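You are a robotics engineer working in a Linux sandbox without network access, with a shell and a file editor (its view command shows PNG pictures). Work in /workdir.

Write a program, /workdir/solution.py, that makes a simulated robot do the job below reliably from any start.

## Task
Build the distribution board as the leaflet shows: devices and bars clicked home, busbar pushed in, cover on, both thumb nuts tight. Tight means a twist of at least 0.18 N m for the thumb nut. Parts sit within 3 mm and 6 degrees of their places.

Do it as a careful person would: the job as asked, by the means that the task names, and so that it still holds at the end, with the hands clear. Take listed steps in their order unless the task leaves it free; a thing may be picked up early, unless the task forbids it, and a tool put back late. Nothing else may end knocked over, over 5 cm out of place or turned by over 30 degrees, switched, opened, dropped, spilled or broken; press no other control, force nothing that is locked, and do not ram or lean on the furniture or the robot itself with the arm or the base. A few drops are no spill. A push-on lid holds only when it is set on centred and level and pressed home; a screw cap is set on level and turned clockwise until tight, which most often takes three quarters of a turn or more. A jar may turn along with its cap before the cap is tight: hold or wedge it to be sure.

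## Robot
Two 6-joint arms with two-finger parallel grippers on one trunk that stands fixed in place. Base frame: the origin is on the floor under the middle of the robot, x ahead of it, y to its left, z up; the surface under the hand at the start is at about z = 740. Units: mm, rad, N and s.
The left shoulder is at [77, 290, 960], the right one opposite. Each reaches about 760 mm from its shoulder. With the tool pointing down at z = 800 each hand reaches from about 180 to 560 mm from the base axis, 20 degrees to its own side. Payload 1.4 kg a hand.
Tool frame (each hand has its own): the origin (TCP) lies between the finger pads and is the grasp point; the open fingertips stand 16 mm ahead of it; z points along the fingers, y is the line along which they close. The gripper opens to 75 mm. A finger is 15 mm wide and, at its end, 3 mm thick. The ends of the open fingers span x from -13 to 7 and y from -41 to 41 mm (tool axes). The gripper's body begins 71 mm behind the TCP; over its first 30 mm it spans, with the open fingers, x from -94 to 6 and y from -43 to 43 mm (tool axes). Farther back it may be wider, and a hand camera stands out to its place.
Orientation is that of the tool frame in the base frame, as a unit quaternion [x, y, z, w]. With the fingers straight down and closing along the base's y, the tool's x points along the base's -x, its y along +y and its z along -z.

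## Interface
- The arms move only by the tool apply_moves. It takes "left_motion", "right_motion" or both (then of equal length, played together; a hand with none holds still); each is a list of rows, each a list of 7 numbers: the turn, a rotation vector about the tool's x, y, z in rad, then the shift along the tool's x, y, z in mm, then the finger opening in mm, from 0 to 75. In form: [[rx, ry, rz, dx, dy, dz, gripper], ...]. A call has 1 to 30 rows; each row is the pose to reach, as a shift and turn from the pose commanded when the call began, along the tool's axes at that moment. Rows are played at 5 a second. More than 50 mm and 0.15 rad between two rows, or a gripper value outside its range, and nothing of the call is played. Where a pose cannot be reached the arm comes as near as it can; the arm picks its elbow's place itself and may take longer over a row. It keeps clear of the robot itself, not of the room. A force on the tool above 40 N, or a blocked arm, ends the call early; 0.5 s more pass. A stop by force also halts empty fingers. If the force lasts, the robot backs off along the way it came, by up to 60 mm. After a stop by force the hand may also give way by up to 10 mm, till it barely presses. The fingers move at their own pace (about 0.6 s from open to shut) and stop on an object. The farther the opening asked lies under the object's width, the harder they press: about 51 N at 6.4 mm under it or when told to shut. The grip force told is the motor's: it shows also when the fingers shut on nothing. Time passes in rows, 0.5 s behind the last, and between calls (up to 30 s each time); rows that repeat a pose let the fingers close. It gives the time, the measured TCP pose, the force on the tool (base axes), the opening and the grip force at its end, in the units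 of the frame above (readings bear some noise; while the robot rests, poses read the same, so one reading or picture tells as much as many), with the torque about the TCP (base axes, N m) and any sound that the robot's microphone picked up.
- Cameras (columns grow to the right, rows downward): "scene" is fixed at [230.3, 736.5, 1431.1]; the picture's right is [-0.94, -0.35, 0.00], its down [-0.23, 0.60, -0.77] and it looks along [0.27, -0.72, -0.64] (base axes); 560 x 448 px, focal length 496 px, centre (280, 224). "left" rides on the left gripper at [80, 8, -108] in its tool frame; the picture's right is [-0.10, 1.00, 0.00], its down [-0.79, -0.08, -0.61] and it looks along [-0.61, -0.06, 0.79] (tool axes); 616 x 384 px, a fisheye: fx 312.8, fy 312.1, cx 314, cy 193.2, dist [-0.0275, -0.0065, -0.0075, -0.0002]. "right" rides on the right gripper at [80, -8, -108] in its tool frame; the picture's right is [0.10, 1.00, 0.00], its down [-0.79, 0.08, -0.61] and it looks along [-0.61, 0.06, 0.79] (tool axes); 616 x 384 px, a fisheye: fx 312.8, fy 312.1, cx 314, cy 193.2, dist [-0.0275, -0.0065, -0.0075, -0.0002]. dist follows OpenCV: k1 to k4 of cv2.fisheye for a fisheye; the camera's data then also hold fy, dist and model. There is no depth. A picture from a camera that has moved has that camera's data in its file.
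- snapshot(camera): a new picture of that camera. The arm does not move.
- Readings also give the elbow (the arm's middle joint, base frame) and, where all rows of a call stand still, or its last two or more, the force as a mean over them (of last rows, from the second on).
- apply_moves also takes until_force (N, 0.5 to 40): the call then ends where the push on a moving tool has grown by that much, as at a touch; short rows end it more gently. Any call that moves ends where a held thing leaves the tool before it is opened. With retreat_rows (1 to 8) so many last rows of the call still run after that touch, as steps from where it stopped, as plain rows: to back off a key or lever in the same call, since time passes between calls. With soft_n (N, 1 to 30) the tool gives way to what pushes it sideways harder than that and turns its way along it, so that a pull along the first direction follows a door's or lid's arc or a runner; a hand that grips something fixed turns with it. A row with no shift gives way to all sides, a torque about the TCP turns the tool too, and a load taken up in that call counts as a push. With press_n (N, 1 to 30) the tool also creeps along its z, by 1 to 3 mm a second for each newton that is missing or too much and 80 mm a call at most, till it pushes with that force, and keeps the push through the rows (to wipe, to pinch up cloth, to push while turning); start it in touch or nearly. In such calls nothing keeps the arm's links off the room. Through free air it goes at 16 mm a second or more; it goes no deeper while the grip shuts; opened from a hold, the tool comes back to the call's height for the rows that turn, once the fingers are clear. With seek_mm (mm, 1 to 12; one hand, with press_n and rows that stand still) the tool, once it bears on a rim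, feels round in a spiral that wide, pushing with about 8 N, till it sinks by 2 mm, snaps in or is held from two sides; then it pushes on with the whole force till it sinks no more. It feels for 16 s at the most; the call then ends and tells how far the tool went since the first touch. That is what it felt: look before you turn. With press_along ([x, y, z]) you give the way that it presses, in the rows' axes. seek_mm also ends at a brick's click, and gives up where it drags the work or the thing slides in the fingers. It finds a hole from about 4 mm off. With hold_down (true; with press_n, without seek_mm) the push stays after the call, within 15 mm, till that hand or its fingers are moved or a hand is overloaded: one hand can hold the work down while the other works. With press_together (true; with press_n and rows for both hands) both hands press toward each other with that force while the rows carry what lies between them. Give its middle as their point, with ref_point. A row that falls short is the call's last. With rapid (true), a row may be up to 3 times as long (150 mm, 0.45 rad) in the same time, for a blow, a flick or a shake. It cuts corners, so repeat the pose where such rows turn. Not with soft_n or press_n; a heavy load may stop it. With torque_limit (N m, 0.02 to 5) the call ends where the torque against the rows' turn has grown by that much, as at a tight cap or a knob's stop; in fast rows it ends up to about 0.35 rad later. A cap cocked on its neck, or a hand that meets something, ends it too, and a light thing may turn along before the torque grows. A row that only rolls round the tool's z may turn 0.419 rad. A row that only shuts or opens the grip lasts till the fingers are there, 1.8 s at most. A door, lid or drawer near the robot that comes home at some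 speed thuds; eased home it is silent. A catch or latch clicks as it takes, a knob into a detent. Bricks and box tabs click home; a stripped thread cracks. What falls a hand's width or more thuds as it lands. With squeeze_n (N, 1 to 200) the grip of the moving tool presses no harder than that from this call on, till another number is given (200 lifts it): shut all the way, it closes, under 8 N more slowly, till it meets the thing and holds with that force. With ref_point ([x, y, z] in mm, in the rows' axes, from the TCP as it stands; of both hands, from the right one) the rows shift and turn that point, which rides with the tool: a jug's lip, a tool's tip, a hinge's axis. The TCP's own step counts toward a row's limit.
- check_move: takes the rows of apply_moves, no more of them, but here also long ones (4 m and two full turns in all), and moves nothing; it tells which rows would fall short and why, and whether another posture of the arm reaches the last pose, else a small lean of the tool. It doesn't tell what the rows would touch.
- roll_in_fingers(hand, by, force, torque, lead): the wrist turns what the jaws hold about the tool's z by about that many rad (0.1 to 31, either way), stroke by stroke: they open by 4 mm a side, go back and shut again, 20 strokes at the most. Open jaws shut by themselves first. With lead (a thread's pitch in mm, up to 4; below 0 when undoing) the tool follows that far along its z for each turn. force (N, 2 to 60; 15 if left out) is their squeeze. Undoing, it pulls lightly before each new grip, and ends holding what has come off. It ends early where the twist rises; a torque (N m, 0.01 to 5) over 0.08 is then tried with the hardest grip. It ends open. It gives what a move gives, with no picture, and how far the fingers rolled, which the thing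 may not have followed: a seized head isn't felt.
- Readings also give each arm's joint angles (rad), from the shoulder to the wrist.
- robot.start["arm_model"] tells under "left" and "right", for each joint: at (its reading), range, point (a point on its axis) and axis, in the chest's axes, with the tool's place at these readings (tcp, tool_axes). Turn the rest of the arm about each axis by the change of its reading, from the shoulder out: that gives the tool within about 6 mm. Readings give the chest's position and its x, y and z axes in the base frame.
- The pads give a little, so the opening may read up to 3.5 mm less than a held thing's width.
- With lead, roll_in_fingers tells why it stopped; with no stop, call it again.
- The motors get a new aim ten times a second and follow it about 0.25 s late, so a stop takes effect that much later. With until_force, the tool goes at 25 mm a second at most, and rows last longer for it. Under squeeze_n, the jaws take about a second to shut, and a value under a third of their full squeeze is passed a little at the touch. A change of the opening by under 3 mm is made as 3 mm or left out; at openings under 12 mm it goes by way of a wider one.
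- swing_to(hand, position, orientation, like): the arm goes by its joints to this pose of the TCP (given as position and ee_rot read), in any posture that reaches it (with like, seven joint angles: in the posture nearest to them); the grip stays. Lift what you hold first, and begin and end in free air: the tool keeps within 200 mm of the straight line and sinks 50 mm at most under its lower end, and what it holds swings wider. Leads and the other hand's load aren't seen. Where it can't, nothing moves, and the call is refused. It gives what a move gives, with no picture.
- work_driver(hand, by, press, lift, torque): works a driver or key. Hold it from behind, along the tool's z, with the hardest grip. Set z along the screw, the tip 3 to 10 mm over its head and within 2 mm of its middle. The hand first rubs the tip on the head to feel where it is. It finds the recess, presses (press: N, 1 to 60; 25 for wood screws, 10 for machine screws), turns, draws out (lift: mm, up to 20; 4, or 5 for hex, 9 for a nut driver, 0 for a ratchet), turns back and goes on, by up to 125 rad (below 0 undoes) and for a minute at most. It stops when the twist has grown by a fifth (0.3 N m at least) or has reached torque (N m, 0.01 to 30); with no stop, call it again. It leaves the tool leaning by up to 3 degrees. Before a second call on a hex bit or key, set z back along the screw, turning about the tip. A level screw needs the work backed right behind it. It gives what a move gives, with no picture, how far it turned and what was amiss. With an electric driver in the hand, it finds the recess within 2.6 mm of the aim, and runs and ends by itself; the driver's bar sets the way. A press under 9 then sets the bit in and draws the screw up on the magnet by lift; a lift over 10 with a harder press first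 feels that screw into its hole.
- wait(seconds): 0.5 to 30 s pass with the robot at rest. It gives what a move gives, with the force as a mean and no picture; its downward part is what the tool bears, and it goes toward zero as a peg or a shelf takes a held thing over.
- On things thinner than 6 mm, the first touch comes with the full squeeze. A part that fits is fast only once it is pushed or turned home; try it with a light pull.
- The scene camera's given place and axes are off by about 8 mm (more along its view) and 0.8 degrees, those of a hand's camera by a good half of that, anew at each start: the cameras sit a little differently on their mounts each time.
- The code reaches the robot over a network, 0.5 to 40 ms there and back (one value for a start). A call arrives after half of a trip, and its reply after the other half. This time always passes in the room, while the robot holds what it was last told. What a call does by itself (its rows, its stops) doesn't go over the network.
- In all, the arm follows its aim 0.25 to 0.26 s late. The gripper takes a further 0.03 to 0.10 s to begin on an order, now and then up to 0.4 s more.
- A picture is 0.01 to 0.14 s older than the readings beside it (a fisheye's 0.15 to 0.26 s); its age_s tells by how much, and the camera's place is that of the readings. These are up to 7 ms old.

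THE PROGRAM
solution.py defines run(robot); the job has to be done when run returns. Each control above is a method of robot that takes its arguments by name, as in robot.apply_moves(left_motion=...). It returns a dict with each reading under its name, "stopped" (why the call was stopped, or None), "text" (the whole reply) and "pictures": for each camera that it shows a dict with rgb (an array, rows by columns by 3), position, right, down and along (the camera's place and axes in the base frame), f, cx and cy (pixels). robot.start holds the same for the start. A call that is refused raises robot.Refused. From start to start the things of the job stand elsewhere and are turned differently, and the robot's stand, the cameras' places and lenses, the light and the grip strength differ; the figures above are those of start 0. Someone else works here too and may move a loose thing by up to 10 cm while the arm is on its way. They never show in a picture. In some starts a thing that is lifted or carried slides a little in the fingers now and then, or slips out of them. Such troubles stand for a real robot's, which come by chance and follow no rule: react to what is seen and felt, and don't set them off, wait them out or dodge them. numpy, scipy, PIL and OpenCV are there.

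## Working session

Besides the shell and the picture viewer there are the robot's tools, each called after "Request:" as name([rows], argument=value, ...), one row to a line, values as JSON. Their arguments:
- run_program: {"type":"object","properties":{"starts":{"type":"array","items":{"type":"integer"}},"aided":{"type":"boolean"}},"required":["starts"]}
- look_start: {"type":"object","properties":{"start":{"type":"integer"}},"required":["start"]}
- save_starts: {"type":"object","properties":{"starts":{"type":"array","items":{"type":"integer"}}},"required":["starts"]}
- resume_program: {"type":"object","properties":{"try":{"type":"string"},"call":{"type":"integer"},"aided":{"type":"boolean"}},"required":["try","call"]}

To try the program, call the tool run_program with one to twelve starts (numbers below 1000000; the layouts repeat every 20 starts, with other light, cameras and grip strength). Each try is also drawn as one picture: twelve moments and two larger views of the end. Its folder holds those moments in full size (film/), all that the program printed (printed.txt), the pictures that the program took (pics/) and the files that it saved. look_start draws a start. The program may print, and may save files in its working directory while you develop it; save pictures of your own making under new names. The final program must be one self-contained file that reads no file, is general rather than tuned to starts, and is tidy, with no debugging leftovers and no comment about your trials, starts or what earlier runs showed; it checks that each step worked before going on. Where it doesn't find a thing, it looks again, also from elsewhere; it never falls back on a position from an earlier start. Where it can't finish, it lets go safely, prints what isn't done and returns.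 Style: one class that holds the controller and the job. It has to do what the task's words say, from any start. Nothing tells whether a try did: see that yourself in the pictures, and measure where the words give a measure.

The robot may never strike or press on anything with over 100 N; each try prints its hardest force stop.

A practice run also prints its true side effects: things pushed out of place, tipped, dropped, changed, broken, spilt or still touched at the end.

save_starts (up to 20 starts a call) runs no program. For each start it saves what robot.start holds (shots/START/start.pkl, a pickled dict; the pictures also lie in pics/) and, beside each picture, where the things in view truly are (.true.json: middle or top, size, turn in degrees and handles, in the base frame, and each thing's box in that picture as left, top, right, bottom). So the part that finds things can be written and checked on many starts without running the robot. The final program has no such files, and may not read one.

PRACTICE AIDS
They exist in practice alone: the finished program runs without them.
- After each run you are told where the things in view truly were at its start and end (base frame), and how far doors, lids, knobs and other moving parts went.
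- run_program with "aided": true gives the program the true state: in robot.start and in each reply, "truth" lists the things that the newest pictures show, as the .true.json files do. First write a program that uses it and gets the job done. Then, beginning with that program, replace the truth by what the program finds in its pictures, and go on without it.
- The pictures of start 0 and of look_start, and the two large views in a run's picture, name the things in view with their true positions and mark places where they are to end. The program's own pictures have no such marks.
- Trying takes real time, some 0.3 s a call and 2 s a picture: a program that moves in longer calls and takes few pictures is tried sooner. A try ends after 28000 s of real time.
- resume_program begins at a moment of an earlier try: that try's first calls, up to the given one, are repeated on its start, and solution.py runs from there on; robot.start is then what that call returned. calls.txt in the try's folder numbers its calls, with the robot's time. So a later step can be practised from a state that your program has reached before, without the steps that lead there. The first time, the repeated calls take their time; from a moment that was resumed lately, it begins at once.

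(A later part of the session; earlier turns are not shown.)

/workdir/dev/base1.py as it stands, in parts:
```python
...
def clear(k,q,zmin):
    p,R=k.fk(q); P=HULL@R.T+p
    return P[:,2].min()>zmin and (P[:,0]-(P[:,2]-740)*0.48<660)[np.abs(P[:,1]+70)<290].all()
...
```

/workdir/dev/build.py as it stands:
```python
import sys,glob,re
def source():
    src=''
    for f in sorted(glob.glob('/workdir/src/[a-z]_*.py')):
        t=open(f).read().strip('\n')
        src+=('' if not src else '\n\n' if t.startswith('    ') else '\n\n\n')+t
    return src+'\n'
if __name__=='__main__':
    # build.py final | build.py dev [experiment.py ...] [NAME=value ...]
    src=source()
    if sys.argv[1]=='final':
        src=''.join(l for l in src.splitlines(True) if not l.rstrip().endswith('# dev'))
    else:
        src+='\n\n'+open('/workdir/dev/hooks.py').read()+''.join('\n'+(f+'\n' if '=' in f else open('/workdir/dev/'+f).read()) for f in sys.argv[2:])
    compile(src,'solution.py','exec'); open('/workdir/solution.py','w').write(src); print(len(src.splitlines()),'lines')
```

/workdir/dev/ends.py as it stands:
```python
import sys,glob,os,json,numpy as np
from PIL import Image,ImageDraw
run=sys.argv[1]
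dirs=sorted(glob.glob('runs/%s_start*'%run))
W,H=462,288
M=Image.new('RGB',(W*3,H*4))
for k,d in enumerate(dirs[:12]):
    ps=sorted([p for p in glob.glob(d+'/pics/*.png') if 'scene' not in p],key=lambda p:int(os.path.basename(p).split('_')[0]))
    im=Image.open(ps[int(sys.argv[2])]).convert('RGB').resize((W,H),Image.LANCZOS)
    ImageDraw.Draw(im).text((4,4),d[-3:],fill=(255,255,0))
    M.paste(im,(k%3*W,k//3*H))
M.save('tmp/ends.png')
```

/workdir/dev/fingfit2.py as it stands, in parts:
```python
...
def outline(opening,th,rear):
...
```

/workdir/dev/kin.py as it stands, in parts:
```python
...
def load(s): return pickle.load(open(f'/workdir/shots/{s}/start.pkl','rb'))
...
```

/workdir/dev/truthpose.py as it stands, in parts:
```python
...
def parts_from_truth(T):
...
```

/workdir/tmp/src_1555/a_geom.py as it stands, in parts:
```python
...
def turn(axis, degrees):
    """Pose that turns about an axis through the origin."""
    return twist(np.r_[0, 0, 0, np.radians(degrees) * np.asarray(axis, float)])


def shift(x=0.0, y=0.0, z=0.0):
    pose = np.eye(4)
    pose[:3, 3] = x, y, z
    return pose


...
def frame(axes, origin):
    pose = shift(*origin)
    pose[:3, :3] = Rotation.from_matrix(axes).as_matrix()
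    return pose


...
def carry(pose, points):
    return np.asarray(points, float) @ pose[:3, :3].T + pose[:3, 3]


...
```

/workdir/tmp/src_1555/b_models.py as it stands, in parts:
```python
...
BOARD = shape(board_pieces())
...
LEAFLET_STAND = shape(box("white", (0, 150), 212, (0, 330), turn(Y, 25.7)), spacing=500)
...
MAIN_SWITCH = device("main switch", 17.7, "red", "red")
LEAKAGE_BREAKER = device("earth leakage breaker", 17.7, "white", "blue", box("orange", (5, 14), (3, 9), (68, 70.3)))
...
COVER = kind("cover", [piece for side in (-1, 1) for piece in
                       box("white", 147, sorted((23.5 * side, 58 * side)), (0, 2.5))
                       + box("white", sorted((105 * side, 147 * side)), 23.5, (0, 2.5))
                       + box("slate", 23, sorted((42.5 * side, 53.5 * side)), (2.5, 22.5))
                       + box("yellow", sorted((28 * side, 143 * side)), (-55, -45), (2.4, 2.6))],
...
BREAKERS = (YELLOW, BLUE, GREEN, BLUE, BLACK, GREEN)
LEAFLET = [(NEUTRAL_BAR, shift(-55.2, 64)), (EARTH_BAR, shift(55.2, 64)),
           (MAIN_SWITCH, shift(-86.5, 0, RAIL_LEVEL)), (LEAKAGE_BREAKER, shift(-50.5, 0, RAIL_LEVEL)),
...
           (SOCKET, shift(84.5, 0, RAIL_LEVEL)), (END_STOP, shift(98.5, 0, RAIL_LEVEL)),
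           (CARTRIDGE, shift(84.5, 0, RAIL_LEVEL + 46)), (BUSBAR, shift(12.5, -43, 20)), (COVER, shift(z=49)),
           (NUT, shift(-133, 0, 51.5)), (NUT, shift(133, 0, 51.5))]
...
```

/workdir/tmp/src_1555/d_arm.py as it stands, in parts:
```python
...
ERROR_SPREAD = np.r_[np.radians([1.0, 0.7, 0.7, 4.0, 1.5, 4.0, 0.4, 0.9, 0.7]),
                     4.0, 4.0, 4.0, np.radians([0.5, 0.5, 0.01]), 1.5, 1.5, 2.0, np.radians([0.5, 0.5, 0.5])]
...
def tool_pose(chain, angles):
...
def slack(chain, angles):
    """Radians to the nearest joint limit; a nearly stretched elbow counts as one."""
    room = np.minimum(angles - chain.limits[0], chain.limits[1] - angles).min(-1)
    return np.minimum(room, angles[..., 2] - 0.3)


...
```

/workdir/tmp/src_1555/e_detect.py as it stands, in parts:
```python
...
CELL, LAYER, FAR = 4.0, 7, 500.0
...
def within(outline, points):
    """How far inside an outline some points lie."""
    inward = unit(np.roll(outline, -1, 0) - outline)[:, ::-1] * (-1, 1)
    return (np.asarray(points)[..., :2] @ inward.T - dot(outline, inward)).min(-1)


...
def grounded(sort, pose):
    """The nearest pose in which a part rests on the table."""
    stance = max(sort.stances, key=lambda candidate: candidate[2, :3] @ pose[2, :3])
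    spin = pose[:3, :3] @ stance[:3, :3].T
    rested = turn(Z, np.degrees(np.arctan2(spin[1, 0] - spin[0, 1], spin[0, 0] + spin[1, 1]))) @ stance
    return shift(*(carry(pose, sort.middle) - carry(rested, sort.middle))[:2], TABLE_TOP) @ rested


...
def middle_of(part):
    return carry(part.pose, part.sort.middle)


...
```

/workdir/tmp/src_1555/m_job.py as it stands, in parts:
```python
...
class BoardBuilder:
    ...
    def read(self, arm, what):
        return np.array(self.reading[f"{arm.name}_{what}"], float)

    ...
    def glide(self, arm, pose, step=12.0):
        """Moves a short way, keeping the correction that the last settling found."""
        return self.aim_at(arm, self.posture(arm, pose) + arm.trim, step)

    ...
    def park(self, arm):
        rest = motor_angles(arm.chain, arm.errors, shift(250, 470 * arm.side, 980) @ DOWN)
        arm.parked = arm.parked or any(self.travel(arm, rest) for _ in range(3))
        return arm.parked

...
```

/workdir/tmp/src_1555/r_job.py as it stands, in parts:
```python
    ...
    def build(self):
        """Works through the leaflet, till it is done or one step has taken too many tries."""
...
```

View /workdir/tmp/bars.png

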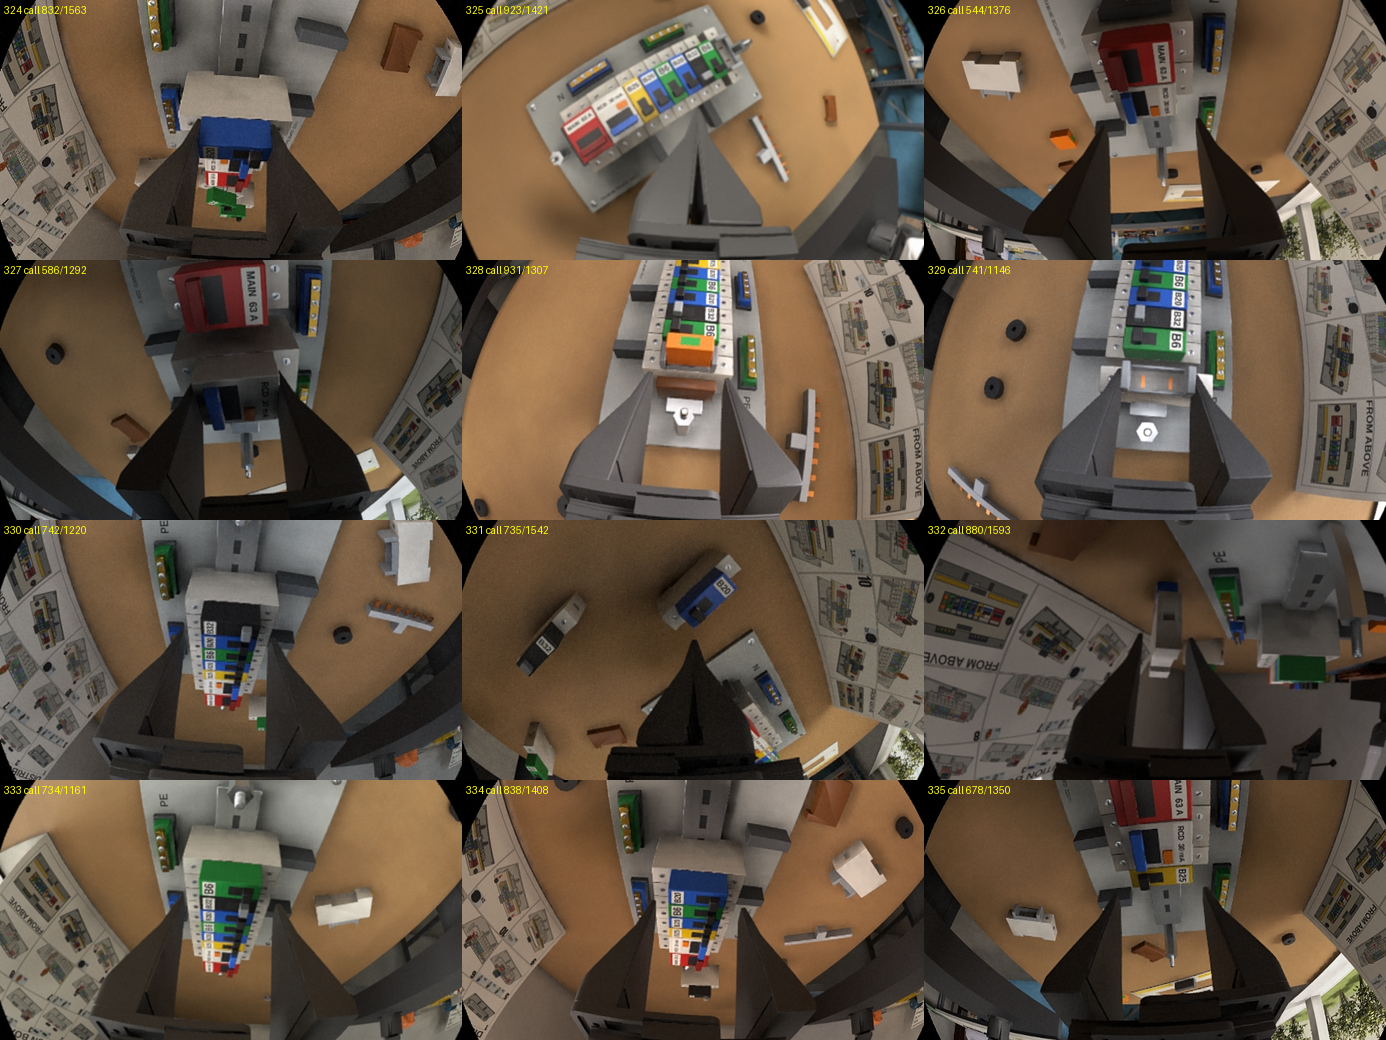

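```bash
cd /workdir
cat src/o_plan.py; cat dev/plantest.py; cat dev/pt.sh
```

```text
    # ---- planning how to take a part and where to put it

    def reach_costs(self, arm, tools):
        """The cost of taking up tool poses, of seeing them from before, and of leaving them upward or backward."""
        room = [slack_at(arm, poses) for poses in (tools, shift(z=30) @ tools, tools @ shift(z=-HOVER))]
        eyes = (tools @ (shift(z=-HOVER) @ arm.mount))[..., :3, 3]
        costs = penalty(np.min(room, 0), 0.05, 0.12) + 5 * behind_trunk(eyes, tools[..., :3, 3])
        for other, tool in self.mishaps:
            if other is arm:
                alike = (tools[..., :3, :3] * tool[:3, :3]).sum((-1, -2)) > 2.8
                costs = costs + 5 * alike * (np.linalg.norm(tools[..., :3, 3] - tool[:3, 3], axis=-1) < 50)
        return costs

    def room_cost(self, arm, tool, width, solids, spare=SPARE):
        """The cost of the nearness of other things to the hand and the arm at a grip."""
        balls = np.vstack([finger_balls(width), swept(finger_balls(min(width + spare, 75)))])
        fingers = clearance(solids, carry_balls(tool, balls), 8)
        if fingers < 1:
            return np.inf
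        body = self.gap(arm, motor_angles(arm.chain, arm.errors, tool), solids, swept(arm.balls))
        return penalty(fingers, 1, 2) + penalty(body, 4, 8)

    def holding_cost(self, arm, tool, width, solids):
        return self.reach_costs(arm, tool) + self.room_cost(arm, tool, width, solids)

    def table_cost(self, tool, width):
        """Like room_cost, on a bare table."""
        fingers, body = ((balls[:, :3] @ tool[2, :3] - balls[:, 3]).min() + tool[2, 3] - TABLE_TOP
                         for balls in (finger_balls(width), self.arms[0].balls))
        return penalty(min(fingers, 8), 1, 2) + penalty(min(body, 25), 4, 8)

    def grip_costs(self, sort, pose, solids, skew=0):
        """For each arm and each grip, the cost of holding a part so at a pose."""
        sort.grips = sort.grips or grips_of(sort)
        tools = skewed(pose @ sort.grips.poses, skew)
        costs = np.array([self.reach_costs(arm, tools) for arm in self.arms])
        costs[:, (tools[:, 2, 2] > -0.4) | (np.abs(tools[:, 2, 1]) > 0.75)] = np.inf
        for side, number in np.argwhere(np.isfinite(costs)):
            costs[side, number] += self.room_cost(self.arms[side], tools[number], sort.grips.widths[number], solids)
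        return costs

    def seat_costs(self, sort, seat, solids):
        """Like grip_costs, for a part in a seat; the arm should also reach the place where the part waits before it."""
        costs = self.grip_costs(sort, self.board @ seat, solids)
        tools = self.board @ self.before(sort, seat, sort.entry.lead + 5, 9) @ sort.grips.poses
        return costs + [REGRIP * (slack_at(arm, tools) < 0.04) for arm in self.arms]

    def room_on_table(self, points, part, shunned=()):
        """How far points on the table are from its edge, from all things but a part, and from shunned parts' space."""
        solids = solids_of([self.leaflet, (TRUNK, np.eye(4))] + self.things(without=part))
        points = points * (1, 1, 0) + (TABLE_TOP + 4) * Z
        return np.min([gaps(solids, points).min(1), within(self.outline, points) - 10]
                      + [np.linalg.norm(points - middle_of(other), axis=1) - 100 for other in shunned], 0)

    def free_sites(self, part, shunned):
        """Places and headings on the table that leave room for a part."""
        form = part.sort.form
        radius = np.linalg.norm(form.high - form.low) / 2
        spots = np.array(list(itertools.product(range(280, 620, 20), range(-500, 501, 20), [TABLE_TOP])))
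        room = self.room_on_table(spots, part, shunned) - min(radius, 60)
        merit, sites = np.where(room > 12, np.minimum(room, 70) - 0.06 * np.abs(spots[:, 1]), -np.inf), []
        while np.isfinite(merit.max()) and len(sites) < 500:
            spot = spots[merit.argmax()]
            sites += [site for site in (shift(*spot) @ turn(Z, yaw) for yaw in range(0, 360, 20)) if radius < 60
                      or self.room_on_table(carry(site, form.points[::9] - part.sort.middle), part, shunned).min() > 15]
            merit[np.linalg.norm(spots - spot, axis=1) < 75] = -np.inf
        return np.array(sites)

    def free_places(self, part, shunned):
        """Poses in which a part may be set down, and the rough cost of each grip there."""
        sort, grips, sites = part.sort, part.sort.grips, self.free_sites(part, shunned)
        awry = part.pose[2, 2] < -0.9 or not resting(sort, part.pose)
        places, costs = [], []
        for stance in sort.stances:
            if len(sites) and (awry or stance[2, 2] > 0.9 or stance[2, :3] @ part.pose[2, :3] > 0.9):
                stance = shift(*-carry(stance, sort.middle)[:2]) @ stance
                bare = np.array([self.table_cost(sites[0] @ stance @ pose, width)
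                                 for pose, width in zip(grips.poses, grips.widths)])
                axes = (stance @ grips.poses)[:, 2]
                usable = np.isfinite(bare) & (axes[:, 2] < -0.4) & (np.abs(axes[:, 1]) < 0.3)
                tools = sites[:, None] @ (stance @ grips.poses[usable] @ shift(z=-15))
                places.append(sites @ stance)
                costs.append(np.full((len(sites), 2, len(bare)), np.inf, np.float32))
                for side, arm in enumerate(self.arms):
                    room = slack(arm.chain, angles_of(arm.chain, tools) - arm.errors[:6])
                    costs[-1][:, side, usable] = penalty(room, 0.15, 0.2) + bare[usable]
        return (np.concatenate(places), np.concatenate(costs)) if places else ([], [])

    def plan(self, part, seat, aside=False, shunned=()):
        """The next move that brings a part toward its seat: an arm, a grip and maybe a place to set it down."""
        sort, solids = part.sort, self.obstacles(without=part)
        firsts = [self.grip_costs(sort, part.pose, solids)]
        if firsts[0].min() > 3:
            wide = np.where(sort.grips.widths > 46, np.inf, 0)
            firsts += [self.grip_costs(sort, part.pose, solids, skew) + (skew / 10) ** 2 + wide for skew in SKEWS[1:]]
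        first = np.min(firsts, 0) + sort.grips.costs
        grips, twins = sort.grips, [seat @ twin for twin in sort.twins]
        later = self.obstacles(part, self.mounted_before(sort, seat))
        lasts = np.array([self.seat_costs(sort, twin, later) for twin in twins])
        last = lasts.min(0) + 4 * (1 - grips.poses[:, :3, 2] @ sort.entry.way)
        if sort is NUT:  # long strokes are best, with the wrist near the stud's axis
            stroke = np.isfinite(lasts + np.roll(lasts, 1, 0)).sum(0)
            wrists = grips.poses @ np.r_[self.arms[0].chain.wrist, 1]
            last += 45 / (stroke + 0.1) + np.linalg.norm(wrists[:, :2], axis=1) / 12

        def move(costs, place=None):
            side, number = least(costs)
            return Record(arm=self.arms[side], grip=grips.poses[number], width=grips.widths[number], place=place,
                          seat=twins[lasts[:, side, number].argmin()], cost=costs.min(), taking=first[side, number],
                          skew=SKEWS[np.argmin([costs[side, number] for costs in firsts])])

        direct = move(first + last + (np.inf if aside else 0))
        if direct.cost <= first.min() + last.min() + REGRIP:
            return direct
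        places, between = self.free_places(part, shunned)
        checked = set()
        for _ in range(300 if len(places) else 0):
            totals, steps = cheapest_way(first, between, last, grips.costs)
            if totals.min() >= direct.cost:
                break
            if checked.issuperset(steps):
                return move(totals, places[steps[0][0]])
            for spot, side, number in set(steps) - checked:
                tool = places[spot] @ grips.poses[number]
                exact = self.holding_cost(self.arms[side], tool, grips.widths[number], solids)
                if exact > between[spot, side, number] + 1:
                    alike = (grips.poses[:, :3, :3] * grips.poses[number, :3, :3]).sum((1, 2)) > 2.95
                    between[spot, side, alike] = np.maximum(between[spot, side, alike], exact)
                between[spot, side, number] = exact
            checked.update(steps)
        return direct

    def mounted_before(self, sort, seat):
        """The parts that the board holds when it is a seat's turn."""
        count = [step[1] is seat for step in LEAFLET].index(True)
        return self.mounted + [Record(sort=sort, seat=seat) for sort, seat in LEAFLET[len(self.mounted):count]]

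    def in_the_way(self, part):
        """The loose parts that must go for a part to be taken most easily."""
        costs = self.grip_costs(part.sort, part.pose, self.fixed_obstacles()) + part.sort.grips.costs
        near = [(other, solids_of([(other.sort.form, other.pose)])) for other in self.loose
                if other is not part and np.linalg.norm(middle_of(other) - middle_of(part)) < 280]
        best = Record(cost=np.inf, parts=[])
        for side, number in np.transpose(np.unravel_index(costs.argsort(None), costs.shape)):
            if costs[side, number] >= best.cost:
                break
            tool, width = part.pose @ part.sort.grips.poses[number], part.sort.grips.widths[number]
            parts = [other for other, solids in near if self.room_cost(self.arms[side], tool, width, solids) > 2.5]
            best = cheaper(best, Record(cost=costs[side, number] + 2 * REGRIP * len(parts), parts=parts))
        return best.parts

    def fingertip(self, spots, way, solids):
        """The arm and the tool pose, with its tip at the origin, that press most easily along a way at some spots."""
        tools = np.array([turn(Z, heading) @ turn(Y, lean) @ turn(Z, roll - heading) @ DOWN @ shift(*-TIP)
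                          for lean in range(0, 65, 5) for heading in range(0, 360, 15) for roll in range(0, 360, 15)])
        slant = tools[:, :3, 2] @ way
        costs = np.array([np.max([self.reach_costs(arm, shift(*spot) @ tools) for spot in spots], 0)
                          for arm in self.arms])
        costs += np.where(slant > 0.45, 25 * (1 - slant), np.inf)
        best = Record(cost=np.inf)
        for side, number in np.transpose(np.unravel_index(costs.argsort(None)[:1500], costs.shape)):
            if costs[side, number] >= best.cost - 0.5:
                break
            arm, tool = self.arms[side], tools[number]
            room = max(self.room_cost(arm, shift(*spot - 5 * way) @ tool, 0, solids, spare=0) for spot in spots)
            best = cheaper(best, Record(cost=costs[side, number] + room, arm=arm, tool=tool))
        return best

    def ease_of(self, part, pose, solids):
        """A cost of taking a part at a pose: low if there are several ways, and else shrinking toward the arms."""
        costs = np.sort(self.grip_costs(part.sort, pose, solids) + part.sort.grips.costs, None)[:6]
        distance = min(np.linalg.norm(arm.chain.foot - pose[:3, 3]) for arm in self.arms)
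        return np.minimum(costs, 20).mean() + distance / 30

    def plan_drag(self, part):
        """A straight slide after which a part is easier to take, with the fingertip that does it, or None."""
        solids, points = self.obstacles(without=part), carry(part.pose, part.sort.form.points[::3])
        balls = np.c_[points[:, :2], np.maximum(points[:, 2], points[:, 2].min() + 4), np.zeros(len(points))]
        now, options = self.ease_of(part, part.pose, solids), []
        needed = min(clearance(solids, balls) - 0.5, 3)
        for heading, length in itertools.product(range(0, 360, 20), (30, 60, 100, 140)):
            way = carry(turn(Z, heading), length * X)
            rooms = (clearance(solids, balls + np.r_[way * k / length, 0]) for k in range(5, length + 15, 5))
            if within(self.outline, [middle_of(part) + way])[0] > 50 and all(room > needed for room in rooms):
                options.append((self.ease_of(part, shift(*way) @ part.pose, solids) + length / 60, way))
        spot = top_spot(part.sort.form, part.pose)
        for cost, way in sorted(options, key=lambda option: option[0])[:8]:
            finger = self.fingertip([spot, spot + way / 2, spot + way], -Z, solids) if cost < now else None
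            if finger and np.isfinite(finger.cost):
                return Record(arm=finger.arm, tool=shift(*spot) @ finger.tool, way=way)
        return None
import time,sys
exec(open('/workdir/dev/lib.py').read()); exec(open('/workdir/dev/truthpose.py').read())
OUT=[]
def _log(b,*a):
    if a[0] in('EARLY','NONE','NUDGE'): OUT.append(' %s %s'%(a[0],a[1][:9]))
BoardBuilder.log=_log; BoardBuilder.checkpoint=lambda *a,**k:None
def _lp(b,p,m):
    lean=lambda P:np.degrees(np.arccos(-(P@m.grip)[2,2]))
    OUT.append(' %s:%s%.0f[%.0f>%.0f]%s%s'%(p.sort.name[:2]+p.sort.name.split()[-1][:3],m.arm.name[0],m.cost,lean(p.pose),lean(b.board@m.seat if m.place is None else m.place),'s' if m.skew else '','|' if m.place is None else ''))
BoardBuilder.log_plan=_lp
def _pick(b,p,m): m.arm.held=p; b.loose=[q for q in b.loose if q is not p]; return True
def _down(b,arm,place): p=arm.held; p.pose=place; b.loose.append(p); arm.held=None
def _inst(b,arm,seat): p=arm.held; p.seat=seat; b.mounted.append(p); arm.held=None
def _fm(b):
    while len(b.mounted)<17 and LEAFLET[len(b.mounted)][0] in b.missing():
        b.mounted.append(Record(sort=LEAFLET[len(b.mounted)][0],seat=LEAFLET[len(b.mounted)][1]))
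        if len(b.mounted)==17: raise StopIteration
def _drag(b,part):
    d=b.plan_drag(part)
    if d: part.pose=shift(*d.way)@part.pose; OUT.append(' DRAG %s %s %s lean %.0f'%(part.sort.name[-8:],d.arm.name[0],d.way[:2].round(),np.degrees(np.arccos(-d.tool[2,2]))))
    return d is not None
BoardBuilder.pick=_pick; BoardBuilder.set_down=_down; BoardBuilder.install=_inst; BoardBuilder.find_missing=_fm; BoardBuilder.drag=_drag
def mock(s):
    st=pickle.load(open(f'/workdir/shots/{s%20}/start.pkl','rb')); b=BoardBuilder(Record(start=st)); rng=np.random.default_rng(s)
    T=json.load(open(f'/workdir/shots/{s%20}/pics/000_scene.true.json'))['things']; b.loose=parts_from_truth(T)
    B=json.load(open('/workdir/tmp/boards.json'))[str(s%20)]; b.board=shift(B[0],B[1],748)@turn(Z,B[2])
    b.leaflet=(LEAFLET_STAND,shift(B[0]+200,B[1],740)); b.unsure=False; b.outline=np.float32([[150,-540],[900,-540],[900,640],[150,640]])
    for p in b.loose: p.cleared=False
    if s>=20:
        for a in b.arms: a.errors=rng.normal(size=len(ERROR_SPREAD))*ERROR_SPREAD*0.8
    return b
if __name__=='__main__':
  for s in map(int,sys.argv[1:]):
    b=mock(s); t=time.time(); OUT.clear()
    try: b.build()
    except StopIteration: pass
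    print(s,'OK' if len(b.mounted)==17 else 'FAIL %d'%len(b.mounted),sum(':' in o for o in OUT),'moves %.0fs'%(time.time()-t),''.join(OUT) if os.environ.get('V') else ''.join(o for o in OUT if ':' not in o),flush=True)
cd /workdir; export OMP_NUM_THREADS=1; (python dev/plantest.py $1 > /tmp/o1 2>&1 &  python dev/plantest.py $2 > /tmp/o2 2>&1; wait); cat /tmp/o1 /tmp/o2
```

```bash
cd /workdir; cat src/b_models.py
```

```text
# ---------------------------------------------------------------- the board and its parts
# Board frame: x along the rail to the right, y away from the robot, z up from the plate. Parts have the same axes.

COLOURS = {
    "table": (185, 135, 90), "plate": (170, 173, 172), "steel": (190, 190, 190), "slate": (75, 75, 76),
    "grey": (135, 135, 136), "black": (48, 47, 46), "white": (225, 220, 208), "red": (190, 42, 38),
    "blue": (48, 85, 175), "green": (45, 135, 60), "yellow": (215, 175, 40), "orange": (235, 120, 35),
    "brown": (120, 68, 42), "brass": (195, 150, 60), "copper": (190, 105, 55),
}
PAINTS = list(COLOURS)
TABLE_TOP = 740.0
PLATE = 8.0


def rim(paint, x, y, z, wall):
    """Four walls around an opening, from their outer ranges."""
    return (box(paint, x, (y[0], y[0] + wall), z) + box(paint, x, (y[1] - wall, y[1]), z)
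            + box(paint, (x[0], x[0] + wall), y, z) + box(paint, (x[1] - wall, x[1]), y, z))


def board_pieces():
    pieces = box("plate", 150, 85, (-PLATE, 0)) + box("steel", (-104.5, 118), 17.3, (0, 7))
    pieces += box("slate", (-114, -104.5), 25.5, (0, 35))
    for x in range(-90, 100, 25):
        pieces += box("slate", (x - 7, x + 7), 3, (6.9, 7.1))
    for x in (-29, 55):
        pieces += box("slate", (x - 6, x + 6), (-78, -40), (0, 20))
    for side in (-1, 1):
        pieces += rim("black", sorted((24 * side, 86.5 * side)), (53.8, 74.2), (0, 3.5), 2.8)
        pieces += prism("steel", 6, 7.5, (0, 49), shift(133 * side) @ turn(Z, 30))
        pieces += box("steel", 2.4, 2.4, (49, 65), shift(133 * side))
    return pieces


BOARD = shape(board_pieces())
TABLE = shape(box("table", (100, 1000), 900, (TABLE_TOP - 50, TABLE_TOP)), spacing=500)
CLUTTER = shape(box("table", (100, 1000), 900, (0, TABLE_TOP + 80)), spacing=500)  # where parts not yet found may be
HEAP = shape(box("table", 130, 60, (0, 125)), spacing=500)  # where a part that fell on the board may be
LEAFLET_STAND = shape(box("white", (0, 150), 212, (0, 330), turn(Y, 25.7)), spacing=500)
TRUNK = shape(box("grey", (-200, 172), 440, (0, 862)) + box("grey", (-4, 124), (236, 364), (0, 1030))
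              + box("grey", (-4, 124), (-364, -236), (0, 1030)), spacing=500)
SHELF = shape(box("grey", (-200, 166), 440, (840, 862)), spacing=500)  # the top of the trunk, which can hide the table


def rail_body(paint, half_width, half_length=38, height=46):
    """A housing with the notch that takes the rail."""
    return (box(paint, half_width, half_length, (5, height)) + box(paint, half_width, (-half_length, -18), (0, 5))
            + box(paint, half_width, (18, half_length), (0, 5)))


def device_pieces(half_width, nose, lever):
    half_lever = half_width - 3.4
    return (rail_body("white", half_width) + box(nose, half_width - 0.3, 22.3, (46, 68))
            + box("black", half_lever - 0.6, (-15, 1), (67.9, 68.2)) + box(lever, half_lever, (-15.6, -9.3), (68, 75))
            + box("white", half_width - 1.2, (10.5, 19.8), (67.9, 68.2)))


def hold(axis, width, x=(0,), y=(0,), z=(0,)):
    """A way to take a part: the line along which the fingers close, the width there, and places for the pads."""
    return axis, width, list(itertools.product(x, y, z))


def way_in(depth, button=None, way=-Z, aside=(0, 0, 0), snug=(0, 0, 0), lead=8):
    """How a part goes into its seat: the way, how far before the seat it engages, the side that is free, the side
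    where it abuts, and how much earlier it has to be in line. A part that has to click has a spot for a fingertip."""
    return Record(depth=depth, button=button, way=way, aside=np.array(aside, float), snug=snug, lead=depth + lead)


def onto_rail(button):
    return way_in(5, button, aside=(1, 0.25, 0), snug=-X, lead=18)


def kind(name, pieces, entry, holds, stances, twins=1, mark=None):
    """A sort of part. Stances are the ways it can rest on the table, and twins is its symmetry about z."""
    form = shape(pieces)
    return Record(name=name, grips=None, form=form, entry=entry, holds=holds, mark=mark,
                  middle=(form.low + form.high) / 2, twins=[turn(Z, 360 * k / twins) for k in range(twins)],
                  stances=[shift(z=-carry(stance, form.corners)[..., 2].min()) @ stance for stance in stances])


def distinct(sorts):
    return list({sort.name: sort for sort in sorts}.values())


def housing_holds(half_width):
    return [hold(X, 2 * half_width, y=(-24, 0, 24), z=(34,)),
            hold(Z, 46, np.array([-4, 0, 4]) * (half_width // 8), (-33, 33), (23,))]


def device(name, half_width, nose, lever, extra=()):
    holds = [hold(Y, 44.6, x=np.arange(-6.0, 6.1, 3) * (half_width // 8), z=(59.5, 62)),
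             hold(X, 2 * half_width, z=(56,))]
    return kind(name, device_pieces(half_width, nose, lever) + list(extra), onto_rail((-3 * (half_width > 9), 10, 68)),
                holds + housing_holds(half_width), [UPRIGHT, *ON_SIDE, *ON_END], mark=CLIP)


def breaker(colour):
    return device(colour + " breaker", 8.8, colour, "grey" if colour == "black" else "black")


def terminal_bar(name, colour):
    return kind(name, box(colour, 28, 7, (0, 15.5)) + box("brass", 25, 3.4, (15.5, 21.5)), way_in(3.5, (0, 0, 22.5)),
                [hold(X, 56, y=(-5, -2.5, 0, 2.5, 5), z=(8, 12, 16)), hold(Y, 14, z=(11, 15)),
                 hold(Z, 21.5, (-12, 0, 12), (-5, -3, 3, 5), (10.7,))], [UPRIGHT, turn(X, 90)], twins=2)


UPRIGHT, UPSIDE_DOWN = np.eye(4), turn(X, 180)
ON_SIDE, ON_END = [turn(Y, -90), turn(Y, 90)], [turn(X, 90), turn(X, -90)]
# Small yellow or green marks tell which way round a part lies: their poses, and the turns that keep the part's outline.
CLIP = Record(pose=shift(0, -39.6, 1.5) @ turn(X, 90), flips=[UPRIGHT, turn(Z, 180)])
STRIPE = Record(pose=shift(60, -50, 2.5), flips=CLIP.flips)
WINDOW = Record(pose=shift(z=32) @ turn(Z, 90), flips=[shift(z=16) @ turn(X, 90 * k) @ shift(z=-16) for k in range(4)])

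MAIN_SWITCH = device("main switch", 17.7, "red", "red")
LEAKAGE_BREAKER = device("earth leakage breaker", 17.7, "white", "blue", box("orange", (5, 14), (3, 9), (68, 70.3)))
YELLOW, BLUE, GREEN, BLACK = (breaker(colour) for colour in ("yellow", "blue", "green", "black"))
NEUTRAL_BAR, EARTH_BAR = terminal_bar("neutral bar", "blue"), terminal_bar("earth bar", "green")
SOCKET = kind("arrester socket", rail_body("white", 8.8)
              + [piece for side in (-1, 1) for piece in box("grey", 8.8, sorted((17.8 * side, 22 * side)), (46, 62))
                 + box("grey", sorted((7 * side, 8.8 * side)), 17.8, (46, 54.5))],
              onto_rail((0, 0, 46)), [hold(Y, 44, x=(-6, -3, 0, 3, 6), z=(57, 59))] + housing_holds(8.8),
              [UPRIGHT, *ON_SIDE, *ON_END, UPSIDE_DOWN], mark=CLIP)
END_STOP = kind("end stop", rail_body("brown", 4.9, 26, 34), onto_rail((0.5, 0, 34)),
                [hold(Y, 52, x=(-8, -5, -2, 0, 2, 5, 8), z=(17, 25)), hold(Z, 29, (5, 7), z=(19.5,)),
                 hold(X, 9.8, z=(22,))], [UPRIGHT, ON_SIDE[0], UPSIDE_DOWN], twins=2)
CARTRIDGE = kind("arrester cartridge", box("orange", 6.3, 17, (0, 32)) + box("green", 3.5, 7, (31.9, 32.2)),
                 way_in(16, (0, 0, 32)),
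                 [hold(Y, 34, x=(-6, -3, 0, 3, 6), z=(16, 26, 29)), hold(Z, 32, x=(-5, -3, 3, 5), z=(16,)),
                  hold(X, 12.6, z=(20, 24))], [UPRIGHT, ON_SIDE[0], *ON_END, UPSIDE_DOWN], twins=2, mark=WINDOW)
BUSBAR = kind("busbar", box("grey", 63, 5, (0, 14)) + box("grey", 8, (-24, -5), (0, 14))
              + [piece for x in range(-54, 55, 18) for piece in box("copper", (x - 3, x + 3), (5, 16), (6, 8))],
              way_in(11, way=Y, aside=Z),
              [hold(X, 16, y=(-16, -19), z=(9, 11, 13)), hold(Y, 29, y=(-9.5,), z=(17,))], [UPRIGHT])
COVER = kind("cover", [piece for side in (-1, 1) for piece in
                       box("white", 147, sorted((23.5 * side, 58 * side)), (0, 2.5))
                       + box("white", sorted((105 * side, 147 * side)), 23.5, (0, 2.5))
                       + box("slate", 23, sorted((42.5 * side, 53.5 * side)), (2.5, 22.5))
                       + box("yellow", sorted((28 * side, 143 * side)), (-55, -45), (2.4, 2.6))],
             way_in(31), [hold(Y, 11, y=(-48, 48), z=(14,)), hold(X, 46, y=(-48, 48), z=(14,))], [UPRIGHT], mark=STRIPE)
STUD_TOP = 13.5  # how far a stud stands out of the cover
NUT = kind("thumb nut", prism("black", 12, 13.1, (3, 12.5)) + prism("brass", 8, 7.5, (0, 3)), way_in(STUD_TOP),
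           [hold(turn(Z, angle)[:3, 1], 25.3, z=(9.5, 11.5) if angle % 90 else (3, 6, 9.5, 11.5))
            for angle in range(0, 180, 30)], [UPRIGHT, UPSIDE_DOWN, ON_END[0]], twins=12)

# The leaflet's steps: each part with its seat on the board.
RAIL_LEVEL = 2.0
BREAKERS = (YELLOW, BLUE, GREEN, BLUE, BLACK, GREEN)
LEAFLET = [(NEUTRAL_BAR, shift(-55.2, 64)), (EARTH_BAR, shift(55.2, 64)),
           (MAIN_SWITCH, shift(-86.5, 0, RAIL_LEVEL)), (LEAKAGE_BREAKER, shift(-50.5, 0, RAIL_LEVEL)),
           *((sort, shift(-23.5 + 18 * k, 0, RAIL_LEVEL)) for k, sort in enumerate(BREAKERS)),
           (SOCKET, shift(84.5, 0, RAIL_LEVEL)), (END_STOP, shift(98.5, 0, RAIL_LEVEL)),
           (CARTRIDGE, shift(84.5, 0, RAIL_LEVEL + 46)), (BUSBAR, shift(12.5, -43, 20)), (COVER, shift(z=49)),
           (NUT, shift(-133, 0, 51.5)), (NUT, shift(133, 0, 51.5))]
SORTS = distinct(sort for sort, _ in LEAFLET)
```

```bash
cd /workdir; cat dev/truthpose.py; cat dev/lib.py | head -30; cat tmp/boards.json; python - <<'E'
import json,numpy as np
B=json.load(open('tmp/boards.json'))
import collections
D=collections.defaultdict(list)
for s in range(20):
    T=json.load(open(f'shots/{s}/pics/000_scene.true.json'))['things']
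    if s==0: print(T[0])
    print(s,len(T),end='; ')
E
```

```text
TRUE_NAMES={'comb busbar':BUSBAR,'board cover':COVER,'main switch':MAIN_SWITCH,'earth leakage breaker':LEAKAGE_BREAKER,'arrester socket':SOCKET,'end stop':END_STOP,'arrester cartridge':CARTRIDGE,'neutral bar':NEUTRAL_BAR,'earth bar':EARTH_BAR,'thumb nut':NUT}
def parts_from_truth(T):
    out=[]; br=iter((YELLOW,BLUE,GREEN,BLUE,BLACK,GREEN))
    for t in T:
        if t['name'] not in TRUE_NAMES and t['name']!='circuit breaker': continue
        sort=next(br) if t['name']=='circuit breaker' else TRUE_NAMES[t['name']]
        R=turn(Z,t['yaw'])
        if t['tilt']>45: R=R@turn(X,90) if 'bar' in t['name'] else R@(turn(Z,180) if (sort is MAIN_SWITCH or sort is LEAKAGE_BREAKER) else np.eye(4))@turn(Y,-90)
        W=shift(*t['centre'])@R@shift(*-sort.middle); W[2,3]+=740-carry(W,sort.form.corners)[...,2].min()
        out.append(Record(sort=sort,pose=W))
    return out
import glob, pickle, json, sys, os, re
from PIL import Image
sys.path.insert(0,'/workdir/dev'); import build as _b
open('/workdir/tmp/src.py','w').write(_b.source()); exec(compile(_b.source(),'/workdir/tmp/src.py','exec'))
np.set_printoptions(precision=2,suppress=True,linewidth=200)
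def campose(p):
    T=np.eye(4); R=np.array([p['right'],p['down'],p['along']],float).T; u,_,v=np.linalg.svd(R); T[:3,:3]=u@v; T[:3,3]=p['position']; return T
def oldlog(run):
    out=[]
    for tag,c,r,cmd,last in pickle.load(open(f'/workdir/runs/{run}/log.pkl','rb')):
        if c=='scene': continue
        p=r['pictures'][c]
        T=np.eye(4); T[:3,:3]=Rotation.from_quat(last[c+'_ee_rot']).as_matrix(); T[:3,3]=last[c+'_position']
        out.append(Record(hand=c,rgb=p['rgb'],lens=lens_of(p),pose=campose(p),tool=T,q=np.array(last[c+'_joint angles'])[[0,1,3,4,5,6]],width=last[c+'_width'],truth=r.get('truth'),last=last))
    return out
def zoom(rgb,boxx,sc,path,grid=20,gain=1.0,pts=()):
    x0,y0,x1,y1=boxx
    im=cv2.resize(np.clip(rgb[y0:y1,x0:x1]*gain,0,255).astype(np.uint8),None,fx=sc,fy=sc,interpolation=cv2.INTER_CUBIC)
    for P,col in pts:
        for u,v in P: cv2.circle(im,(int(((u-x0+.5)*sc-.5)*16),int(((v-y0+.5)*sc-.5)*16)),14,col,-1,cv2.LINE_AA,4)
    if grid:
        for x in range(-(-x0//grid)*grid,x1,grid): cv2.line(im,(int((x-x0+.5)*sc),0),(int((x-x0+.5)*sc),8),(255,255,0)); cv2.putText(im,str(x),(int((x-x0)*sc)-8,20),0,0.35,(255,255,0))
        for y in range(-(-y0//grid)*grid,y1,grid): cv2.line(im,(0,int((y-y0+.5)*sc)),(8,int((y-y0+.5)*sc)),(255,255,0)); cv2.putText(im,str(y),(10,int((y-y0)*sc)+5),0,0.35,(255,255,0))
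    if path: Image.fromarray(im).save(path)
    return im
def prep(v,mount=None):
    v.smooth=cv2.GaussianBlur(v.rgb.astype(np.float32),(0,0),0.6)
    v.mount=inverse(v.tool)@v.pose if mount is None else mount
    v.clear=gripper_mask(v.lens,v.mount,v.width)
    if mount is None: v.clear=cv2.erode(v.clear.astype(np.uint8),np.ones((1,1)))>0; dark=cv2.dilate((~v.clear).astype(np.uint8),np.ones((41,41)))>0; v.clear=~dark
{"0": [496.9796561778176, -84.0864511393815, -90.01610026241804], "1": [498.00439646603314, -28.366172393599427, -89.62170755461307], "2": [496.4486456662005, -28.172975844935305, -89.8328217446656], "3": [494.4916291085646, -77.47325511929934, -90.23506051338194], "4": [497.0970781731154, -82.4419956290852, -90.23069482488918], "5": [502.6558693188692, -87.15612018986867, -89.87379771836991], "6": [495.33868057619935, -29.55835718644222, -91.17163204873842], "7": [498.56280236678055, 22.763826150961133, -90.32169017819865], "8": [496.9977613958489, -28.134790803583734, -89.58941800607465], "9": [500.0825917509247, -32.06979810594562, -89.26381065561124], "10": [495.4689464877282, -32.55107406567522, -89.53779551147814], "11": [546.9417386569705, -76.84462079306397, -90.04054229793613], "12": [496.954513870849, -134.50074487843133, -89.3200531627879], "13": [494.9925200726164, 23.900770806594622, -90.58737444981102], "14": [497, 22, -90], "15": [497, 22, -90], "16": [497, -30, -90], "17": [497.3890789325771, -26.967246131952987, -90.11945742640441], "18": [497.9012687995954, -78.666718079863, -89.94330945249887], "19": [498.5506741189911, -33.73448652630238, -89.03692350879341]}{'name': 'comb busbar', 'centre': [634.0, -9.0, 747.0], 'size': [126.0, 40.0, 14.0], 'yaw': -99.0, 'tilt': 0, 'foot_top_z': [740.0, 754.0], 'box': [207, 212, 245, 249]}
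0 16; 1 16; 2 16; 3 16; 4 16; 5 16; 6 16; 7 16; 8 16; 9 16; 10 16; 11 16; 12 16; 13 16; 14 16; 15 16; 16 16; 17 16; 18 16; 19 16; 
```

```bash
cd /workdir; cat > dev/walk.py <<'E'
# kinematic walk through the real controller on random layouts
import time,sys
exec(open('/workdir/dev/lib.py').read()); exec(open('/workdir/dev/truthpose.py').read())
OUT=[]; BB=BoardBuilder
def _log(b,*a):
    if a[0] in('NONE','DRAG','NO ROUTE','REPLAN','BLOCKED PICK','GRIP WONT DO','NUT ends','OOR'): OUT.append(' <%s %s>'%(a[0],' '.join(str(x)[:14] for x in a[1:3 if a[0]=='NUT ends' else 2])))
BB.log=_log; BB.checkpoint=lambda *a,**k:None; BB.probe=lambda *a:''
def _lp(b,p,m):
    lean=lambda P:np.degrees(np.arccos(-(P@m.grip)[2,2]))
    OUT.append(' %s:%s%.0f[%.0f>%.0f]%s%s'%(p.sort.name[:2]+p.sort.name.split()[-1][:3],m.arm.name[0],m.cost,lean(p.pose),lean(b.board@m.seat if m.place is None else m.place),'s' if m.skew else '','|' if m.place is None else ''))
BB.log_plan=_lp
def _play(b,arm,path,openings=None):
    path=np.array(path); s=slack(arm.chain,path)
    if s.min()<-0.005:
        b.log('OOR','%s %.3f'%(sys._getframe(2).f_code.co_name,s.min())); b.reading['text']='out of reach'; return False
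    b.reading['text']=''
    arm.aim=tool_pose(arm.chain,path[-1])
    if openings is not None: arm.opening=float(np.broadcast_to(openings,len(path))[-1])
    return True
BB.play=_play
BB.read_pose=lambda b,arm:arm.aim.copy() if hasattr(arm,'aim') else frame(Rotation.from_quat(b.reading[arm.name+'_ee_rot']).as_matrix(),b.reading[arm.name+'_position'])
BB.read=lambda b,arm,what:np.array(arm.width if arm.held else arm.opening)
BB.slipped=lambda b,arm:False
BB.snap=lambda b,arm:Record(arm=arm)
BB.locate=lambda b,part,view,spread=15:part.pose
BB.check_grip=lambda b,v:True
BB.sight_assembly=lambda b,v,o:b.board
BB.push=lambda b,arm,pose,force,point=(0,0,0),step=24.:b.glide(arm,pose)
def _drive(b,*a): b.clicks+=1; return True
BB.drive=_drive
BB.inspect=lambda b,arm,part,seat:(True,b.board)
BB.find_stud=lambda b,arm,seat:b.glide(arm,seat@shift(z=6))
def _tn(b,*a): b.turned=2200; return True
BB.turn_nut=_tn
def _fm(b):
    for p in b.lost: p.cleared=False; p.pose=grounded(p.sort,p.pose); b.loose.append(p)
    b.lost=[]; b.unsure=False
BB.find_missing=_fm
BOARDS=json.load(open('/workdir/tmp/boards.json'))
def board_of(s): B=BOARDS[str(s)]; return np.array([round((B[0]+5)/50)*50-5,round((B[1]+30)/50)*50-30])
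POOL=[]; FAR=0; NEAR=1e9; GAP=[]
def foot(p): return cv2.convexHull(np.float32(carry(p.pose,p.sort.form.corners).reshape(-1,3)[:,:2]))
def gap2(a,b):
    if cv2.intersectConvexConvex(a,b)[0]>0: return -1
    return min(min(-cv2.pointPolygonTest(v,tuple(map(float,q[0])),True) for q in u) for u,v in((a,b),(b,a)))
for s in range(20):
    P=parts_from_truth(json.load(open(f'/workdir/shots/{s}/pics/000_scene.true.json'))['things']); c=board_of(s)
    POOL.append([(p.sort,shift(*-c)@p.pose) for p in P])
    for p in P:
        m=middle_of(p); FAR=max(FAR,min(np.hypot(m[0]-77,m[1]-y) for y in(290,-290))); NEAR=min(NEAR,m[0])
    F=[foot(p) for p in P]; GAP.append(min(gap2(a,b) for a,b in itertools.combinations(F,2)))
def mock(s):
    rng=np.random.default_rng(s); st=pickle.load(open(f'/workdir/shots/{s%20}/start.pkl','rb')); b=BB(Record(start=st)); b.reading=dict(st)
    c=np.array([rng.choice([445,495,545],p=[.15,.6,.25]),rng.choice([-180,-130,-80,-30,20,70])])
    b.board=shift(*c,748)@turn(Z,-90); b.leaflet=(LEAFLET_STAND,shift(c[0]+LEAF[0],c[1]+LEAF[1],740)); b.unsure=False
    b.outline=np.float32(OUTLINE+c); b.outline[:,0]=np.maximum(b.outline[:,0],150)
    F=[foot(Record(sort=Record(form=BOARD),pose=b.board)),cv2.convexHull(np.float32([[c[0]+LEAF[0]+x,c[1]+LEAF[1]+y] for x in(0,170) for y in(-212,212)]))]
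    for k in list(range(16))+[15]:
        for _ in range(3000):
            sort,pose=POOL[rng.integers(20)][k]; m=carry(pose,sort.middle)
            spin=rng.uniform(-25,25) if pose[2,2]>.9 and sort in(*BREAKERS,MAIN_SWITCH,LEAKAGE_BREAKER,COVER) else rng.uniform(0,360)
            p=Record(sort=sort,cleared=False,pose=shift(*(c+m[:2]+rng.uniform(-35,35,2)))@turn(Z,spin)@shift(*-m[:2])@pose); m=middle_of(p); f=foot(p)
            if min(np.hypot(m[0]-77,m[1]-y) for y in(290,-290))<FAR and m[0]>NEAR and within(b.outline,np.c_[f[:,0],f[:,0,0]]).min()>15 and min(gap2(f,g) for g in F)>MINGAP: break
        else: return None
        b.loose.append(p); F.append(f)
    for a in b.arms: a.errors=rng.normal(size=len(ERROR_SPREAD))*ERROR_SPREAD*0.8; a.doubt=0.
    return b
class U(pickle.Unpickler):
    def persistent_load(s,k): return None
    def find_class(s,m,n): return Record if n=='Record' else super().find_class(m,n)
_d=U(open(sorted(glob.glob('/workdir/runs/045_start0/cp*.pkl'))[0],'rb')).load()[0]
OUTLINE=np.array(_d['outline']).reshape(-1,2)-_d['board'][:2,3]; LEAF=(_d['leaflet'][1]-_d['board'])[:2,3]; MINGAP=20
if __name__=='__main__':
  if len(sys.argv)==1: print(FAR,NEAR,np.round(GAP),OUTLINE,LEAF)
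  for s in map(int,sys.argv[1:]):
    b=mock(s); t=time.time(); OUT.clear()
    if b is None: print(s,'no layout'); continue
    for a in b.arms: b.park(a)
    b.build()
    ok=len(b.mounted)==17
    print(s,b.board[:2,3],'OK' if ok else 'FAIL %s'%LEAFLET[len(b.mounted)][0].name,sum(':' in o for o in OUT),'moves %.0fs'%(time.time()-t),(''.join(OUT) if os.environ.get('V') else ''.join(o for o in OUT if ':' not in o)[:600]),flush=True)
E
export OMP_NUM_THREADS=1; python dev/walk.py; V=1 timeout 500 python dev/walk.py 1000
```

```text
666.0127626404767 219.0 [29. 30. 17. 18. 22. 24. 17. 16. 26. 18.  7. 21. 17. 21. 16. 13. 17. 19. 40.  2.] [[-344.96 -516.63]
 [ 413.3  -510.01]
 [ 401.52  840.23]
 [-356.75  833.61]] [203.36 -26.42]
1000 [495.  70.] OK 27 moves 64s  nebar:r18[50>40] nebar:l2[10>10]| eabar:l26[5>5] eabar:l19[50>40] eabar:l3[30>30]| maswi:l8[30>60] maswi:l1[10>10]| eabre:l8[50>40] eabre:l1[10>10]| yebre:l8[30>30] yebre:l1[10>10]| blbre:l1[15>15]| grbre:l1[15>15]| blbre:l8[35>35] blbre:l1[20>20]| blbre:r2[40>40]| grbre:r2[25>25]| arsoc:l12[5>5] arsoc:r4[45>45]| ensto:r16[20>20] ensto:r6[45>45]| arcar:r9[35>55]| bubus:r5[20>20]| cocov:r5[25>25]| thnut:r18[0>0] thnut:l10[15>15]| <NUT ends 95 -130> thnut:r21[35>35]| <NUT ends 90 -90>
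```

```bash
cd /workdir; export OMP_NUM_THREADS=1; python dev/build.py dev LIMIT=3200; (nice -n 15 python dev/walk.py $(seq 1001 1040) > tmp/walk1.txt 2>&1 &)
```

```text
2512 lines
```

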